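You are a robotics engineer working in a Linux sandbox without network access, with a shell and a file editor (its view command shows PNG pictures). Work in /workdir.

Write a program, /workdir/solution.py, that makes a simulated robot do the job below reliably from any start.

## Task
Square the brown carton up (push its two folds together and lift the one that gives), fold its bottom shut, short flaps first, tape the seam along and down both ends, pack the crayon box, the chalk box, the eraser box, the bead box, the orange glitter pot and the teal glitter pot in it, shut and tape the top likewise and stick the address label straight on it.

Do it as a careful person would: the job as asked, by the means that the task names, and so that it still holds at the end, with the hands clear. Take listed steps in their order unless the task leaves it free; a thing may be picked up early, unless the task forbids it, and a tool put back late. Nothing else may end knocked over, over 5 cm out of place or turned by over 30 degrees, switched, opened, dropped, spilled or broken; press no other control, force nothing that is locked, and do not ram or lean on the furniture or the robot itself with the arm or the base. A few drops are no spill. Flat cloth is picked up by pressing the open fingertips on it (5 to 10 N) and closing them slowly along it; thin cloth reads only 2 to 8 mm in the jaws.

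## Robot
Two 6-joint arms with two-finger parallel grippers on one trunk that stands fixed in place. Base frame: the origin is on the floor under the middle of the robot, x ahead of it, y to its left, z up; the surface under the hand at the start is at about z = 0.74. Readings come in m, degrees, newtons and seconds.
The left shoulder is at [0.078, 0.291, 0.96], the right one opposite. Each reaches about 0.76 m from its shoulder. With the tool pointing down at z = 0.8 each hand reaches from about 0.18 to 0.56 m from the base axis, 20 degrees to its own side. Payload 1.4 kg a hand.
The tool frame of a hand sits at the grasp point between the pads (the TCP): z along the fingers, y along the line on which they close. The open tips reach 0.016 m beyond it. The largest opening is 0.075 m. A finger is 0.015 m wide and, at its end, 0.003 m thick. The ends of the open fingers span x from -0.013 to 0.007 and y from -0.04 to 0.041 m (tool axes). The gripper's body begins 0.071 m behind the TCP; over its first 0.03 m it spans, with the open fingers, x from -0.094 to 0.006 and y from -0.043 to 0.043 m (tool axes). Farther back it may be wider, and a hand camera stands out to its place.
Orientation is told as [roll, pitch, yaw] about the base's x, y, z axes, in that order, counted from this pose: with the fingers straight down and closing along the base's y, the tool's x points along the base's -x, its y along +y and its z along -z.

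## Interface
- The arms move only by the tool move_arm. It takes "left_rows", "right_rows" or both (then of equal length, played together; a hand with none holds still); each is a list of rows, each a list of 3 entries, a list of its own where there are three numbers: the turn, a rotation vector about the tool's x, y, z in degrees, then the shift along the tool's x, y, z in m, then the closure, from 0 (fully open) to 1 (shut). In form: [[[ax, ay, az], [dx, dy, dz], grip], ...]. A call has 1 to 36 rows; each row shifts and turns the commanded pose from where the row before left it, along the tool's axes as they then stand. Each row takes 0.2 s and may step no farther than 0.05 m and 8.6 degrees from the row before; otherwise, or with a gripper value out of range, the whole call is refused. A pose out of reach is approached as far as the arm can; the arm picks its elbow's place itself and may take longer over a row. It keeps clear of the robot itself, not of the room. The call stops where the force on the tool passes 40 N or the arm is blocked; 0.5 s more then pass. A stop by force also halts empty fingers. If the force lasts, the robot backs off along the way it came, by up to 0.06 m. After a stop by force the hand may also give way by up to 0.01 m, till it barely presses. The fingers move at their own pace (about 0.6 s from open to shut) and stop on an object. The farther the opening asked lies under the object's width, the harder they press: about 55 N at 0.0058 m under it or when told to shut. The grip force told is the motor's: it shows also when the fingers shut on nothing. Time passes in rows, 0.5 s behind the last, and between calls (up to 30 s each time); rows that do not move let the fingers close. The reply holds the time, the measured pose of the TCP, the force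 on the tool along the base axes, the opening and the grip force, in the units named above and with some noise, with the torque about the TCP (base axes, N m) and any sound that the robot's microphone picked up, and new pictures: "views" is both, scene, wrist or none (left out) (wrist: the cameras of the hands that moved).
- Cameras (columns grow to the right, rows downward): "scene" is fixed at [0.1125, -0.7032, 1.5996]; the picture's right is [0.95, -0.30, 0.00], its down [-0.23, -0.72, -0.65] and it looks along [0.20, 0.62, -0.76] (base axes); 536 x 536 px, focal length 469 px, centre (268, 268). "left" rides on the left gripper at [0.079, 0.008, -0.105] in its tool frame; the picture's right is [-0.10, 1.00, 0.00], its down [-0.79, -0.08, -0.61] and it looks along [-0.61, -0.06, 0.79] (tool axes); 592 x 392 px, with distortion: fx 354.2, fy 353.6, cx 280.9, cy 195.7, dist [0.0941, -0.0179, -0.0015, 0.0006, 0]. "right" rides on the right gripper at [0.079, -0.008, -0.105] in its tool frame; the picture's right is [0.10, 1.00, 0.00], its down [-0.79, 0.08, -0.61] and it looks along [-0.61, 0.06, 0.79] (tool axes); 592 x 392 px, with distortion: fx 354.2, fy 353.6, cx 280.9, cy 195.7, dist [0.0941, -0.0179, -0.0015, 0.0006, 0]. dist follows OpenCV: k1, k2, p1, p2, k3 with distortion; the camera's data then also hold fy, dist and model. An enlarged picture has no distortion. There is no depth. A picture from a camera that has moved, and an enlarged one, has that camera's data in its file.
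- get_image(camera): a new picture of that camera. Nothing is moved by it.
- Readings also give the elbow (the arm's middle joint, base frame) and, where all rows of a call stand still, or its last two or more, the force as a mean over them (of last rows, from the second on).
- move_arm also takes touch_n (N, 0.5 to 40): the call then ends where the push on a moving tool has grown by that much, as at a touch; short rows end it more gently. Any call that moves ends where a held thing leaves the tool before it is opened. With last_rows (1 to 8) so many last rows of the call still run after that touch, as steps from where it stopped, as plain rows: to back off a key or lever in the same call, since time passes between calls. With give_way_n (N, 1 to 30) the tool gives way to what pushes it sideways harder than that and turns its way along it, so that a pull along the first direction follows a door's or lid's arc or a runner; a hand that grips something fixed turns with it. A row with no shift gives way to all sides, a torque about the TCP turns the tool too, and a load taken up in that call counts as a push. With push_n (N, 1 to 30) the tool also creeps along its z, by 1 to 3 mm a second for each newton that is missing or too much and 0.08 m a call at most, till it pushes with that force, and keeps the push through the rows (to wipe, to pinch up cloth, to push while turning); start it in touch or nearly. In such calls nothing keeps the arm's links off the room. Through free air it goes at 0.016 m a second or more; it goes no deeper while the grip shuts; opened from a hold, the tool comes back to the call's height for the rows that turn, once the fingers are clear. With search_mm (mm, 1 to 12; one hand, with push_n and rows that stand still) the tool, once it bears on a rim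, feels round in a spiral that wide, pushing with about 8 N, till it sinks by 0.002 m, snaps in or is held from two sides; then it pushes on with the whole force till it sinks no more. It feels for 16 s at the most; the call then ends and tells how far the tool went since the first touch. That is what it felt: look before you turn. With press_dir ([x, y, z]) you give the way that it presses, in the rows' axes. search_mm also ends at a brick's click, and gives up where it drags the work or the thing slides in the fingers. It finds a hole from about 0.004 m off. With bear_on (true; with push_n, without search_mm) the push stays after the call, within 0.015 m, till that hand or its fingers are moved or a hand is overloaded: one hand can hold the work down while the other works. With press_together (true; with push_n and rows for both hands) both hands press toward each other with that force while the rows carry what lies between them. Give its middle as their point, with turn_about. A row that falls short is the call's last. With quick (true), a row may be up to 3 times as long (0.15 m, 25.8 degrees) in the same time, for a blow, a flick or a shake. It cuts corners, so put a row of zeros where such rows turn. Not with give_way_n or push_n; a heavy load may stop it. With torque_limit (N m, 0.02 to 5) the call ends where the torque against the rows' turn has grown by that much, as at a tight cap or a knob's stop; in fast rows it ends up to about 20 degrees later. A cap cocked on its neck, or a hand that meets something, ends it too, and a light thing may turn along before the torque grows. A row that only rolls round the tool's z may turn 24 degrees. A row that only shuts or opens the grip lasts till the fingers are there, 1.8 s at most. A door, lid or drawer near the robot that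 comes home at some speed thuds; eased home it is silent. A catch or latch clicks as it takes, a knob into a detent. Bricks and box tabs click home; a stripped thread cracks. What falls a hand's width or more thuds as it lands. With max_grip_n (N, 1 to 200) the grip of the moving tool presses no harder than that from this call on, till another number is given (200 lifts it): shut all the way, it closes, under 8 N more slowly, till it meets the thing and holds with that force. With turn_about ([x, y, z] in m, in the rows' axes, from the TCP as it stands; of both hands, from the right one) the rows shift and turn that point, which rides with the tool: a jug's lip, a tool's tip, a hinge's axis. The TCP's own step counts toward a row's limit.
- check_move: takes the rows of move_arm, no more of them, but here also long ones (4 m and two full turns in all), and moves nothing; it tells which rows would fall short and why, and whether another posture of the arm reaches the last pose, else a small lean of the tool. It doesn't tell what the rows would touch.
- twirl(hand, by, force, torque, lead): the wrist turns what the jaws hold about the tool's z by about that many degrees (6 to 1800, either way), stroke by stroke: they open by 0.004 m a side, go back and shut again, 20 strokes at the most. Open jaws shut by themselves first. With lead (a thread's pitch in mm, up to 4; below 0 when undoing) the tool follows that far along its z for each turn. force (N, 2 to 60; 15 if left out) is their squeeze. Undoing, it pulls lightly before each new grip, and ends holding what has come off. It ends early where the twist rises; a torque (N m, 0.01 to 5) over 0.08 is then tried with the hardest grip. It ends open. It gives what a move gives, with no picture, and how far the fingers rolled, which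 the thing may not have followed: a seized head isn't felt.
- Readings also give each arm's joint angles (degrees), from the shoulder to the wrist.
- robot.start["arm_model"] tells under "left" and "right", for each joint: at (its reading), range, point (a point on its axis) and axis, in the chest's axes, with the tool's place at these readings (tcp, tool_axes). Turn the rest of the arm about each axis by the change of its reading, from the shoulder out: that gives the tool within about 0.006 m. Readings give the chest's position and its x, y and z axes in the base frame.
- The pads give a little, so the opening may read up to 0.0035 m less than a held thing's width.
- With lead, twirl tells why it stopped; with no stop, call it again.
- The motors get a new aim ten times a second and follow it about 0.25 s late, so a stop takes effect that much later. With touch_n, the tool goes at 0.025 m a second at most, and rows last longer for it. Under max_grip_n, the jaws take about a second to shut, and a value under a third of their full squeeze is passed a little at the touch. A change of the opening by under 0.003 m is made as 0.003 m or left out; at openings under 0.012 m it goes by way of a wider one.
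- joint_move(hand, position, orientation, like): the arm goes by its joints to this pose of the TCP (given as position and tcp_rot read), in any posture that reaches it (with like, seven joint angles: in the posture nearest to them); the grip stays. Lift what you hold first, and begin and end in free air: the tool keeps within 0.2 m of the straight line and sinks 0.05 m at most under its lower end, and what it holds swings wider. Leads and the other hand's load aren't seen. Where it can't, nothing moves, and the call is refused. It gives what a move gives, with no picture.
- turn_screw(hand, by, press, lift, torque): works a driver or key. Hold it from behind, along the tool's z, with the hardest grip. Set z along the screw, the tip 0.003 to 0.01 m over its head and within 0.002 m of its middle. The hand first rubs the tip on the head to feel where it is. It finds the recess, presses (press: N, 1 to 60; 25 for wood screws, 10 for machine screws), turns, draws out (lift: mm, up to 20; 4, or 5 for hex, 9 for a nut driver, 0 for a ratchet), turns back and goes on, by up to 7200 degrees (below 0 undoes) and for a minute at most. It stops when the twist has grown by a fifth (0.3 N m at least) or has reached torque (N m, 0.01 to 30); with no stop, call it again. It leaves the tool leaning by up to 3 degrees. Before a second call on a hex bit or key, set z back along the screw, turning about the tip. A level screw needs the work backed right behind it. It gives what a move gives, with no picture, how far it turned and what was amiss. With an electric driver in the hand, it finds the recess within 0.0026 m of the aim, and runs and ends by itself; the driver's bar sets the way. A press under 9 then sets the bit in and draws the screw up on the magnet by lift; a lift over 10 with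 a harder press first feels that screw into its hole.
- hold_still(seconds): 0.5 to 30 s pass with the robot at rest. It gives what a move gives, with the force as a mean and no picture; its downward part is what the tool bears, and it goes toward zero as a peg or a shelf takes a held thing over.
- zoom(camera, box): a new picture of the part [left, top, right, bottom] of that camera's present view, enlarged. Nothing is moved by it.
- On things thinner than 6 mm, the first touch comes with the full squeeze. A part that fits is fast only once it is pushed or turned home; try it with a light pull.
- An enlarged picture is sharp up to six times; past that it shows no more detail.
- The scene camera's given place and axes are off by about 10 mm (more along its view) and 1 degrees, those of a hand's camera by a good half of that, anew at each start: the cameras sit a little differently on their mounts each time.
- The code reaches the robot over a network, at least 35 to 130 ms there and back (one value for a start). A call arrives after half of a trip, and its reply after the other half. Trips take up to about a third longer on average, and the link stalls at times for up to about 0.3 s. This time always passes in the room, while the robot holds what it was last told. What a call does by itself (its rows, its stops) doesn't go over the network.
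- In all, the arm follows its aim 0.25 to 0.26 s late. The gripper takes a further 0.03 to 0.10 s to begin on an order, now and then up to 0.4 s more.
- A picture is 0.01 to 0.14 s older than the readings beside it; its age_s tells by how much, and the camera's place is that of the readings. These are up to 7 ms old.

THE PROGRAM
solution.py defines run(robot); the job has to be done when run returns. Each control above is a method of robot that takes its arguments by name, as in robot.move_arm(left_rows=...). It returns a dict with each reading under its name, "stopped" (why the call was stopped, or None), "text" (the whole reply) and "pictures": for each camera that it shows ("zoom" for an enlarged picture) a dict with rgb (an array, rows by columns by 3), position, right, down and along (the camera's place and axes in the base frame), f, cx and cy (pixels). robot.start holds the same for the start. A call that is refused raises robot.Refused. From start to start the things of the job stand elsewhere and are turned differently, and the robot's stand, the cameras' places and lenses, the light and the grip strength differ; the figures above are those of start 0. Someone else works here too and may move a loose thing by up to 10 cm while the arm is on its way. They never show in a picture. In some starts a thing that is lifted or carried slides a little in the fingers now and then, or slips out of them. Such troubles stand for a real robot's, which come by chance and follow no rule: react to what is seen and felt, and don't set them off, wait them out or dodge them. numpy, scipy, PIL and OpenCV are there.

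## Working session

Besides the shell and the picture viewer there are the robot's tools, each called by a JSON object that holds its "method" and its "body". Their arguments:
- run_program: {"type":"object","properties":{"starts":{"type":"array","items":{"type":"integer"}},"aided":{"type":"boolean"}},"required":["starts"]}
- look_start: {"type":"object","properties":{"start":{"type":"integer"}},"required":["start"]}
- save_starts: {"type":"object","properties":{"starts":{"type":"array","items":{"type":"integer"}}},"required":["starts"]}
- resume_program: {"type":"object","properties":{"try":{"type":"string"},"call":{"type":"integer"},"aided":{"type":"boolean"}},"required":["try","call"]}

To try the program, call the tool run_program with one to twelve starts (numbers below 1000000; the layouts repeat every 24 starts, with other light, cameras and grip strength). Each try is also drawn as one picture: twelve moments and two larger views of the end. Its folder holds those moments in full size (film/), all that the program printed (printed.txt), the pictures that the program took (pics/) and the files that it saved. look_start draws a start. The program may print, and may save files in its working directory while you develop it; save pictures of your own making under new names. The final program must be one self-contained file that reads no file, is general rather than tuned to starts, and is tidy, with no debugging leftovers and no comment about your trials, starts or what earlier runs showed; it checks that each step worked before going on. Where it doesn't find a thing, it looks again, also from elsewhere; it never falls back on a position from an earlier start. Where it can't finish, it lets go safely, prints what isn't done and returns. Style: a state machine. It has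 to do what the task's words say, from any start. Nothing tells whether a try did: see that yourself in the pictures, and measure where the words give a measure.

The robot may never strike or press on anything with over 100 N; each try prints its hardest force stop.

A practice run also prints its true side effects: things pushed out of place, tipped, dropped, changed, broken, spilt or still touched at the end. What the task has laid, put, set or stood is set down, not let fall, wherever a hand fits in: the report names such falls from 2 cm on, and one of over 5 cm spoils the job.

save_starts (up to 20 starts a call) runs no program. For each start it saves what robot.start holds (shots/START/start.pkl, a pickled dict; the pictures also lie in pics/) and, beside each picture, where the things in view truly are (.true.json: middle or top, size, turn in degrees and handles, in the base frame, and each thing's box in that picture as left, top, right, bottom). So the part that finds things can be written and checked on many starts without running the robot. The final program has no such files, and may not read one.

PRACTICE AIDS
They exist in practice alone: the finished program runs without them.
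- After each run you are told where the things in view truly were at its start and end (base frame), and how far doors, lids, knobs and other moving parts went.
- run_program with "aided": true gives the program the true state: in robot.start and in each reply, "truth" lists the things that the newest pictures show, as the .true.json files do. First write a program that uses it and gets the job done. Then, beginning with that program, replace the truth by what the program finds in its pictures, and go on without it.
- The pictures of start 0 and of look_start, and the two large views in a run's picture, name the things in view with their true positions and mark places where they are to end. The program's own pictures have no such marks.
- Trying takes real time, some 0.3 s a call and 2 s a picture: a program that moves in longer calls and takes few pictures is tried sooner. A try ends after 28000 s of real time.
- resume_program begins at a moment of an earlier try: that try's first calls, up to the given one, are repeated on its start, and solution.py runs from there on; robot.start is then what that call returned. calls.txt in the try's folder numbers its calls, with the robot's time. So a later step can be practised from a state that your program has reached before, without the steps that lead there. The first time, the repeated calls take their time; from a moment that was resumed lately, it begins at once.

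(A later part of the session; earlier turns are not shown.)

```bash
cd /workdir && ls src dev && wc -l src/*.py && cat src/a_head.py src/b_arm.py src/c_cam.py
```

```text
dev:
b.sh
build.sh
cam.py
ck.py
clamplib.py
col.py
data.py
devlib.py
e1.py
e10.py
e11.py
e12.py
e13.py
e14.py
e15.py
e16.py
e17.py
e18.py
e19.py
e2.py
e20.py
e21.py
e22.py
e23.py
e24.py
e25.py
e26.py
e26b.py
e27.py
e27b.py
e28.py
e28b.py
e29.py
e29b.py
e3.py
e30.py
e30b.py
e31.py
e32.py
e32b.py
e33.py
e34.py
e35.py
e36.py
e37.py
e4.py
e5.py
e6.py
e7.py
e8.py
e9.py
fitcal.py
fitk.py
fitkin.py
fk2.py
fl.py
flaps.py
fold.py
fold_old.py
gunlib.py
gunortho.py
kin.py
l.sh
last.sh
lay2.py
layouts.py
mklay.py
mont.py
off.py
ortho.py
ortho2.py
reach1.py
reach10.py
reach11.py
reach12.py
reach2.py
reach3.py
reach4.py
reach5.py
reach6.py
reach7.py
reach8.py
reach9.py
short.py
sq2.py
sqlib.py
sqz.py
t1.py
t10.py
t2.py
t20.py
t21.py
t22.py
t23.py
t24.py
t25.py
t3.py
t4.py
t5.py
t6.py
t7.py
t8.py
t9.py
tcal.py
tcal2.py
trk.py
x38.py
x39.py
x40.py
x41.py
x42.py
x43.py
x44.py
x45.py
x46.py
x47.py
x48.py
x49.py
x50.py
x51.py
x52.py
x53.py
x54.py
x60.py

src:
a_head.py
b_arm.py
c_cam.py
d_body.py
e_flat.py
f_carton.py
g1_square.py
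g2_flaps.py
g3_tape.py
g4_turn.py
g5_pack.py
g6_label.py
g7_see.py
h_job.py
   142 src/a_head.py
   221 src/b_arm.py
   155 src/c_cam.py
   400 src/d_body.py
   171 src/e_flat.py
    76 src/f_carton.py
   157 src/g1_square.py
   198 src/g2_flaps.py
   124 src/g3_tape.py
    39 src/g4_turn.py
   170 src/g5_pack.py
   139 src/g6_label.py
   305 src/g7_see.py
    47 src/h_job.py
  2344 total
"""Erect, tape, pack, close and label a carton with two soft arms.

The job is a state machine (class Job). The arms first calibrate themselves on the flat carton.
Lengths are in metres, angles in degrees, places in the robot's base frame.
"""
import re
from collections import Counter, namedtuple

import cv2
import numpy as np
from scipy import ndimage
from scipy.optimize import least_squares
from scipy.spatial.transform import Rotation, Slerp

X, Y, Z = np.eye(3)
HANDS = ("left", "right")
SIDE = {"left": 1.0, "right": -1.0}
TABLE = 0.74


class Trouble(Exception):
    """A step did not work and could not be put right."""


# ---------------------------------------------------------------- geometry

def vec(*numbers):
    return np.array(numbers, float)


def norm(v):
    return float(np.linalg.norm(v))


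def unit(v):
    return np.asarray(v, float) / (np.linalg.norm(v, axis=-1, keepdims=True) + 1e-12)


def dot(a, b):
    return (a * b).sum(-1)


def sin(degrees):
    return np.sin(np.radians(degrees))


def cos(degrees):
    return np.cos(np.radians(degrees))


def angle_of(x, y):
    return np.degrees(np.arctan2(y, x))


def heading(v):
    return float(angle_of(v[0], v[1]))


def wrap(angle, period=360.0):
    return (angle + period / 2) % period - period / 2


def rot(axis, degrees):
    x, y, z = unit(axis)
    cross = np.array([[0, -z, y], [z, 0, -x], [-y, x, 0]])
    return np.eye(3) + sin(degrees) * cross + (1 - cos(degrees)) * cross @ cross


def rotvec(R):
    return np.degrees(Rotation.from_matrix(R).as_rotvec())


def from_rotvec(v):
    return rot(v, norm(v))


def axes(z, x=None, y=None):
    """Right-handed axes from the z axis and a hint for one of the others."""
    z = unit(z)
    y = unit(np.cross(z, x)) if x is not None else unit(np.asarray(y, float) - np.dot(y, z) * z)
    return np.column_stack([np.cross(y, z), y, z])


class Pose(namedtuple("Pose", "p R")):
    """A place and a turn. `a @ b` chains poses, `a @ points` maps points out of the frame."""

    def __matmul__(self, other):
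        if isinstance(other, Pose):
            return Pose(self.p + self.R @ other.p, self.R @ other.R)
        return self.p + np.asarray(other, float) @ self.R.T

    def inverse(self):
        return Pose(-self.R.T @ self.p, self.R.T)

    def local(self, points):
        return (np.asarray(points, float) - self.p) @ self.R

    def shifted(self, by):
        return Pose(self.p + by, self.R)

    def turned(self, R, about):
        return Pose(about + R @ (self.p - about), R @ self.R)

    def toward(self, other, part):
        turn = from_rotvec(part * rotvec(self.R.T @ other.R))
        return Pose(self.p + part * (other.p - self.p), self.R @ turn)

    @property
    def yaw(self):
        return heading(self.R[:, 0])


def stack(poses):
    return Pose(np.array([pose.p for pose in poses]), np.array([pose.R for pose in poses]))


def level(x, y, z, yaw):
    return Pose(vec(x, y, z), rot(Z, yaw))


Block = namedtuple("Block", "pose half")


def block(frame, low, high):
    """The box between two corners of a frame."""
    low, high = np.asarray(low, float), np.asarray(high, float)
    return Block(Pose(frame @ ((low + high) / 2), frame.R), np.abs(high - low) / 2)


def distance_to(box, points):
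    beyond = np.abs(box.pose.local(points)) - box.half
    return np.linalg.norm(np.maximum(beyond, 0), axis=-1) + np.minimum(beyond.max(-1), 0)


def inside(corners, points):
    """How far points lie inside a convex outline."""
    sides = unit(np.roll(corners, -1, 0) - corners)
    return dot(points[..., None, :2] - corners, sides[:, ::-1] * vec(-1, 1)).min(-1)


BASE = level(0, 0, 0, 0)


# ---------------------------------------------------------------- the arms

DOWN = np.diag([-1.0, 1.0, -1.0])
TIP = vec(-0.003, 0, 0.016)
WIDEST = 0.075
LIMITS = vec((-148, 173), (-88, 118), (2, 175), (-88, 88), (2, 178), (-118, 118))
FRICTION = vec(0.25, 1.05, 0.9, 1.05, 0.95, 0.9)
WIND_UP = 0.075
STIFFNESS = np.radians(vec(80, 80, 80, 10, 10, 10))

# An arm's errors: joint zeros, shift and tilt of its foot, sag of four joints under their load,
# shift and tilt of its camera. The usual values, and how far they may lie from them.
USUAL_ERRORS = vec(0, 0, .3, 1.2, .8, 0, .006, 0, 0, 0, -.8, 0, .06, .04, .45, .9, 0, 0, 0, 0, 0, 0)
ERROR_SPREAD = vec(.3, .8, .6, 1.5, 1.5, 6, .006, .005, .005, .5, .6, .3, .06, .08, .2, .4,
                   .005, .005, .005, .45, .45, .45)

# Balls that cover the hand, in the tool's axes: x, y, z, radius.
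FINGER_BALLS = vec((-.003, .002, .008, .008), (-.002, .004, -.008, .008), (-.017, .004, -.009, .008),
                   (-.005, .008, -.026, .011), (-.029, .007, -.028, .011), (-.008, .012, -.05, .014),
                   (-.042, .011, -.045, .013), (-.063, .011, -.055, .012), (-.082, .011, -.061, .011))
TIP_BALLS = [9, 10, 11, 18, 19, 20]
PALM_BALLS = vec(*[(x, y, -.086, .017) for x in (-.009, -.044, -.079) for y in (-.031, 0, .031)],
                 (-.044, 0, -.125, .036), (-.082, 0, -.118, .018), (.018, 0, -.122, .011),
                 (.046, 0, -.12, .011), (.082, 0, -.116, .021))


def chain(hand, q):
    """Tool places, tool axes, points along the links and joint loads for rows of joint angles."""
    s = SIDE[hand]
    q = np.atleast_2d(q)[:, :, None]
    out = cos(q[:, 0]) * X - s * sin(q[:, 0]) * Y
    across = np.cross(Z, out)

    def pitched(angle):
        return cos(angle) * out - sin(angle) * Z, sin(angle) * out + cos(angle) * Z

    shoulder = vec(.06, .3 * s, .96) + .02 * out
    elbow = shoulder + .264 * pitched(q[:, 1])[1]
    ahead, above = pitched(q[:, 1] + q[:, 2] - 90)
    wrist = elbow + .245 * ahead + .06 * above
    link, up = pitched(q[:, 1] + q[:, 2] + q[:, 3] - 90)
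    knuckle = wrist + .074 * link
    swing, roll = s * (q[:, 4] - 90), -s * q[:, 5]
    z = cos(swing) * link + sin(swing) * across
    side = cos(swing) * across - sin(swing) * link
    x = sin(roll) * side - cos(roll) * up
    p = knuckle + .1663 * z + .044 * x
    masses = [(1, 1.47, (shoulder + elbow) / 2), (2, .98, (elbow + wrist) / 2),
              (3, .47, .3 * wrist + .7 * knuckle), (4, 1.0, knuckle + .052 * z)]
    joints = [(1, shoulder, across), (2, elbow, across), (3, wrist, across), (4, knuckle, s * up)]
    loads = [sum((np.cross(middle - at, -9.81 * mass * Z) * axis).sum(1)
                 for link_number, mass, middle in masses if link_number >= number)
             for number, at, axis in joints]
    links = [shoulder, elbow, elbow + .06 * above, wrist, knuckle, knuckle + .055 * up]
    return p, np.stack([x, np.cross(z, x), z], -1), np.stack(links, 1), np.stack(loads, 1)


def joint_angles(hand, pose):
    """The joint angles (elbow up) of one or many tool poses; beyond reach the elbow leaves its range."""
    s = SIDE[hand]
    x, z = pose.R[..., 0], pose.R[..., 2]
    knuckle = pose.p - .1663 * z - .044 * x - vec(.06, .3 * s, .96)
    out = unit(knuckle * vec(1, 1, 0))
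    across = np.cross(Z, out)
    link = unit(z - dot(z, across)[..., None] * across)
    wrist = knuckle - .074 * link - .02 * out
    upper, fore = .264, np.hypot(.245, .06)
    span = (dot(wrist, wrist) - upper ** 2 - fore ** 2) / (2 * upper * fore)
    bend = np.degrees(np.arccos(np.clip(span, -1, 1)))
    q2 = angle_of(wrist[..., 2], dot(wrist, out)) - angle_of(upper + fore * cos(bend), fore * sin(bend))
    q3 = bend + angle_of(.245, .06) - 100 * np.maximum(span - 1, 0)
    q4 = wrap(angle_of(dot(link, out), -link[..., 2]) - q2 - q3 + 90)
    q5 = 90 + s * angle_of(dot(z, link), dot(z, across))
    under = np.cross(across, link)
    q6 = -s * angle_of(dot(under, x), dot(np.cross(under, x), z))
    return np.stack([-s * angle_of(out[..., 0], out[..., 1]), q2, q3, q4, q5, q6], -1)


def levers(hand, q, point):
    """Joint torques (rows) for a newton along each base axis (columns) at a point of the tool."""
    p, R, _, _ = chain(hand, q + .01 * np.vstack([np.zeros(6), np.eye(6)]))
    places = p + R @ point
    return (places[1:] - places[0]) / np.radians(.01)


def room_in_joints(q):
    """Degrees left to the nearest joint stop, to a straight elbow or to a locked wrist."""
    q = np.asarray(q)
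    stops = np.minimum(q - LIMITS[:, 0], LIMITS[:, 1] - q).min(-1)
    return np.minimum(stops, np.minimum((q[..., 2] - 24) / 2, 78 - np.abs(q[..., 4] - 90)))


def foot_error(hand, errors):
    foot, tilt = vec(.06, .3 * SIDE[hand], .919), from_rotvec(errors[9:12])
    return Pose(foot - tilt @ foot + errors[6:9], tilt)


def joint_errors(hand, q, errors):
    return errors[:6] + np.pad(errors[12:16] * chain(hand, q)[3], ((0, 0), (1, 1)))


def true_chain(hand, q, errors):
    """Where the tool and the links really are at these motor angles."""
    p, R, links, _ = chain(hand, q + joint_errors(hand, q, errors))
    foot = foot_error(hand, errors)
    return foot @ p, foot.R @ R, foot @ links


def read_pose(reply, hand):
    turn = Rotation.from_euler("xyz", reply[hand + "_tcp_rot"], degrees=True).as_matrix()
    return Pose(np.array(reply[hand + "_position"], float), turn @ DOWN)


def pointing(toward, tilt, roll=0.0):
    """Tool axes: straight down, then tilted so that the fingers point toward a heading, then rolled."""
    return rot(Z, toward) @ rot(Y, -tilt) @ DOWN @ rot(Z, roll)


def tip_at(point, R):
    """The tool pose that puts the middle between the fingertips at a point."""
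    return Pose(np.asarray(point, float) - R @ TIP, R)


def drawn_back(pose, distance):
    return pose.shifted(-distance * pose.R[:, 2])


def closure(width):
    return float(np.clip(1 - width / WIDEST, 0, 1))


class Arm:
    """One arm: its calibration, its last readings and what it was last told."""

    def __init__(self, hand, reply):
        self.hand = hand
        self.errors = USUAL_ERRORS.copy()
        self.sent = read_pose(reply, hand)
        self.q = self.aim = joint_angles(hand, self.sent)
        self.lead = self.bias = np.zeros(6)
        self.force = np.zeros(3)
        self.carry()
        self.width = reply[hand + "_gripper_width"]
        self.grip = closure(self.width)
        picture = reply["pictures"][hand]
        self.mount = self.sent.inverse() @ Camera(picture).pose

    def read(self, reply):
        self.q = joint_angles(self.hand, read_pose(reply, self.hand))
        self.width = reply[self.hand + "_gripper_width"]

    def carry(self, held=None, balls=np.zeros((0, 4)), weight=0.0, weight_at=np.zeros(3)):
        """Note what the hand holds: its frame in the tool's axes, balls that cover it and its weight."""
        frame = BASE if held is None else held
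        self.held, self.load = held, np.c_[frame @ balls[:, :3], balls[:, 3]]
        self.weight, self.weight_at, self.presses_at = weight, frame @ weight_at, TIP

    def pose_at(self, q):
        p, R, _ = true_chain(self.hand, q, self.errors)
        return Pose(p[0], R[0])

    @property
    def strain(self):
        """How far each motor is behind its command."""
        return self.aim + self.lead + self.bias - self.q

    def bias_for(self, q, force):
        """How far beyond these angles the soft motors must be sent to bear the load and press."""
        if not self.weight and not force.any():
            return np.zeros(6)
        return (levers(self.hand, q, self.presses_at) @ force
                + levers(self.hand, q, self.weight_at)[:, 2] * self.weight) / STIFFNESS

    def force_for(self, deflection):
        """The force at the pressing point that best explains so much give in the motors."""
        per_newton = levers(self.hand, self.q, self.presses_at) / STIFFNESS[:, None]
        return np.linalg.lstsq(per_newton / FRICTION[:, None], deflection / FRICTION, rcond=None)[0]

    @property
    def felt(self):
        """The force with which the hand presses."""
        return self.force_for(self.strain - self.bias_for(self.q, np.zeros(3)))

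    @property
    def wanting(self):
        """The further force that would bring the hand to its aim."""
        return self.force_for(self.aim - self.q + WIND_UP * self.strain)

    @property
    def pose(self):
        return self.pose_at(self.q - WIND_UP * self.strain)

    @property
    def aimed(self):
        return self.pose_at(self.aim)

    @property
    def tip(self):
        return self.pose @ TIP

    def angles(self, pose):
        """The motor angles that really bring the tool to a pose, or to each of a stack of poses."""
        foot = foot_error(self.hand, self.errors).inverse()
        q = joint_angles(self.hand, Pose(foot @ pose.p, foot.R @ pose.R))
        return q - joint_errors(self.hand, q.reshape(-1, 6), self.errors).reshape(q.shape)

    def room(self, *poses):
        return float(room_in_joints(self.angles(stack(poses))).min())

    def balls(self, q, width=None):
        """Middles (rows by balls by 3) and radii of balls that cover the arm and its load."""
        p, R, links = true_chain(self.hand, q, self.errors)
        finger = FINGER_BALLS + vec(0, (self.width if width is None else width) / 2, 0, 0)
        tool = np.vstack([finger, finger * vec(1, -1, 1, 1), PALM_BALLS, self.load])
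        spots = [(0, 1, .5, .05), (0, 1, .8, .05), (1, 2, .3, .06), (2, 3, .25, .04), (2, 3, .5, .04),
                 (2, 3, .75, .04), (2, 3, 1, .045), (3, 4, 1, .038), (4, 5, 1, .04)]
        along = np.stack([links[:, a] + part * (links[:, b] - links[:, a]) for a, b, part, _ in spots], 1)
        middles = np.concatenate([along, p[:, None] + np.einsum("nij,kj->nki", R, tool[:, :3])], 1)
        return middles, np.r_[[spot[3] for spot in spots], tool[:, 3]]


# ---------------------------------------------------------------- pictures

TABLE_GREEN = vec(115, 150, 122)


class Camera:
    """A picture with the pose and the lens of the camera that took it."""

    def __init__(self, picture):
        self.rgb = np.asarray(picture["rgb"], np.float32)
        turn = np.column_stack([picture["right"], picture["down"], picture["along"]])
        self.pose = Pose(np.array(picture["position"], float), Rotation.from_matrix(turn).as_matrix())
        self.f = vec(picture["f"], picture.get("fy", picture["f"]))
        self.c = vec(picture["cx"], picture["cy"]) - 0.5
        self.dist = np.array(picture.get("dist", np.zeros(5)), float)
        self.clear = np.ones(self.rgb.shape[:2], np.uint8)

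    def placed(self, pose):
        other = object.__new__(Camera)
        other.__dict__.update(self.__dict__, pose=pose)
        return other

    def bend(self, n):
        k1, k2, p1, p2, k3 = self.dist
        x, y = n[..., 0], n[..., 1]
        r2 = np.minimum(x * x + y * y, 2.0)
        k = 1 + r2 * (k1 + r2 * (k2 + r2 * k3))
        return np.stack([x * k + 2 * p1 * x * y + p2 * (r2 + 2 * x * x),
                         y * k + p1 * (r2 + 2 * y * y) + 2 * p2 * x * y], -1)

    def project(self, points):
        local = self.pose.local(points)
        return self.bend(local[..., :2] / np.maximum(local[..., 2:], 1e-3)) * self.f + self.c

    def rays(self, pixels):
        goal = (np.asarray(pixels, float) - self.c) / self.f
        n = goal.copy()
        for _ in range(6):
            n += goal - self.bend(n)
        return np.concatenate([n, np.ones_like(n[..., :1])], -1) @ self.pose.R.T

    def at_height(self, pixels, z):
        d = self.rays(pixels)
        return self.pose.p + d * ((z - self.pose.p[2]) / d[..., 2:])

    def shows(self, pixels, border=2):
        rows, columns = self.rgb.shape[:2]
        u, v = pixels[..., 0], pixels[..., 1]
        return (u > border) & (u < columns - 1 - border) & (v > border) & (v < rows - 1 - border)

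    def sample(self, pixels, image=None):
        image = np.asarray(self.rgb if image is None else image, np.float32)
        grid = np.clip(pixels, -1e4, 1e4).astype(np.float32)
        flat = grid.ndim == 2
        grid = grid[None] if flat else grid
        values = cv2.remap(image, grid[..., 0], grid[..., 1], cv2.INTER_LINEAR,
                           borderMode=cv2.BORDER_REPLICATE)
        return values[0] if flat else values

    def smooth(self, sigma=0.7):
        return cv2.GaussianBlur(self.rgb, (0, 0), sigma)

    def hide(self, middles, radii):
        """Mark what these balls cover as unseen."""
        depths = self.pose.local(middles)[:, 2]
        for pixel, depth, radius in zip(self.project(middles), depths, radii):
            if depth > radius + .025:
                cv2.circle(self.clear, (int(pixel[0]), int(pixel[1])), int(self.f[0] * radius / depth), 0, -1)

    def confine(self, corners):
        """Mark what lies beyond an outline on the table as unseen."""
        rows, columns = self.clear.shape
        pixels = np.stack(np.meshgrid(np.arange(1.5, columns, 4), np.arange(1.5, rows, 4)), -1)
        within = (inside(corners, self.at_height(pixels, TABLE)) > 0) & (self.rays(pixels)[..., 2] < 0)
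        self.clear &= cv2.resize(within.astype(np.uint8), (columns, rows), interpolation=cv2.INTER_NEAREST)
        return self

    def colours(self, points):
        """The colours at points, and which of them are seen."""
        pixels = self.project(points)
        seen = self.shows(pixels) & (self.pose.local(points)[..., 2] > .02) & (self.sample(pixels, self.clear) > .5)
        return self.sample(pixels, self.smooth(.6)), seen


def hsv(rgb):
    """Hue in degrees, saturation from 0 to 1 and value from 0 to 255."""
    pixels = np.asarray(rgb, np.float32)
    converted = cv2.cvtColor(pixels.reshape(1, -1, 3), cv2.COLOR_RGB2HSV).reshape(pixels.shape)
    return converted[..., 0], converted[..., 1], converted[..., 2]


def coloured(rgb, hues, saturations, values=(0, 999)):
    h, s, v = hsv(rgb)
    return (((h - hues[0]) % 360 <= hues[1] - hues[0]) & (s >= saturations[0]) & (s <= saturations[1])
            & (v >= values[0]) & (v <= values[1]))


def is_table(rgb):
    return coloured(rgb, (100, 170), (.11, .45), (35, 999))


def is_board(rgb):
    return coloured(rgb, (20, 46), (.25, .56), (110, 999))


def colour_gains(rgb):
    """The gains that give the table its usual green, or None where too little of it shows."""
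    table = coloured(rgb, (98, 178), (.13, .4), (70, 999))
    return TABLE_GREEN / np.median(rgb[table], 0) if table.mean() > .08 else None


def grid(low, high, step, z):
    """Points on a level plane: rows run along x, columns along y."""
    x, y = np.meshgrid(np.arange(low[0], high[0], step), np.arange(low[1], high[1], step), indexing="ij")
    return np.stack([x, y, np.full_like(x, z)], -1)


Edges = namedtuple("Edges", "points pixels normals")


def find_edges(camera, points, along, outward, reach, judge):
    """Where a model's edge points really lie in a picture, sought across the edge.

    `judge(inner, near_inner, near_outer, outer)` gets the colours on both sides of each place and
    rates it. Returns which points were found, their pixels and the edges' normals in the picture.
    """
    pixels = camera.project(points)
    tangents = camera.project(points + along * 1e-3) - pixels
    normals = tangents[:, ::-1] * vec(-1, 1) / (np.linalg.norm(tangents, axis=1, keepdims=True) + 1e-9)
    normals *= np.sign(((camera.project(points + outward * 1e-3) - pixels) * normals).sum(1))[:, None]
    offsets = np.arange(-reach - 4, reach + 4.01, 0.5)
    spots = pixels[:, None] + offsets[None, :, None] * normals[:, None]
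    colours = camera.sample(spots, camera.smooth())
    rating = judge(colours[:, :-16], colours[:, 7:-9], colours[:, 9:-7], colours[:, 16:])
    rating = np.where(camera.shows(spots[:, 8:-8], 5), rating, 0)
    rows = np.arange(len(points))
    best = rating.argmax(1)
    found = (rating[rows, best] > 0) & (best > 0) & (best < rating.shape[1] - 1)
    best = np.clip(best, 1, rating.shape[1] - 2)
    a, b, c = (rating[rows, best + k] for k in (-1, 0, 1))
    between = np.clip(.5 * (a - c) / np.minimum(a - 2 * b + c, -1e-6), -.5, .5)
    return found, pixels + (offsets[8:-8][best] + .5 * between)[:, None] * normals, normals


def edge_misfit(camera, edges, frame=BASE):
    return ((camera.project(frame @ edges.points) - edges.pixels) * edges.normals).sum(1)


def strokes(segments):
    """Points, directions and outward directions along segments (start, end, outward, count)."""
    points = np.vstack([np.linspace(a, b, n) for a, b, _, n in segments])
    along = np.vstack([[unit(np.subtract(b, a))] * n for a, b, _, n in segments])
    return points, along, np.vstack([[out] * n for _, _, out, n in segments]).astype(float)
```

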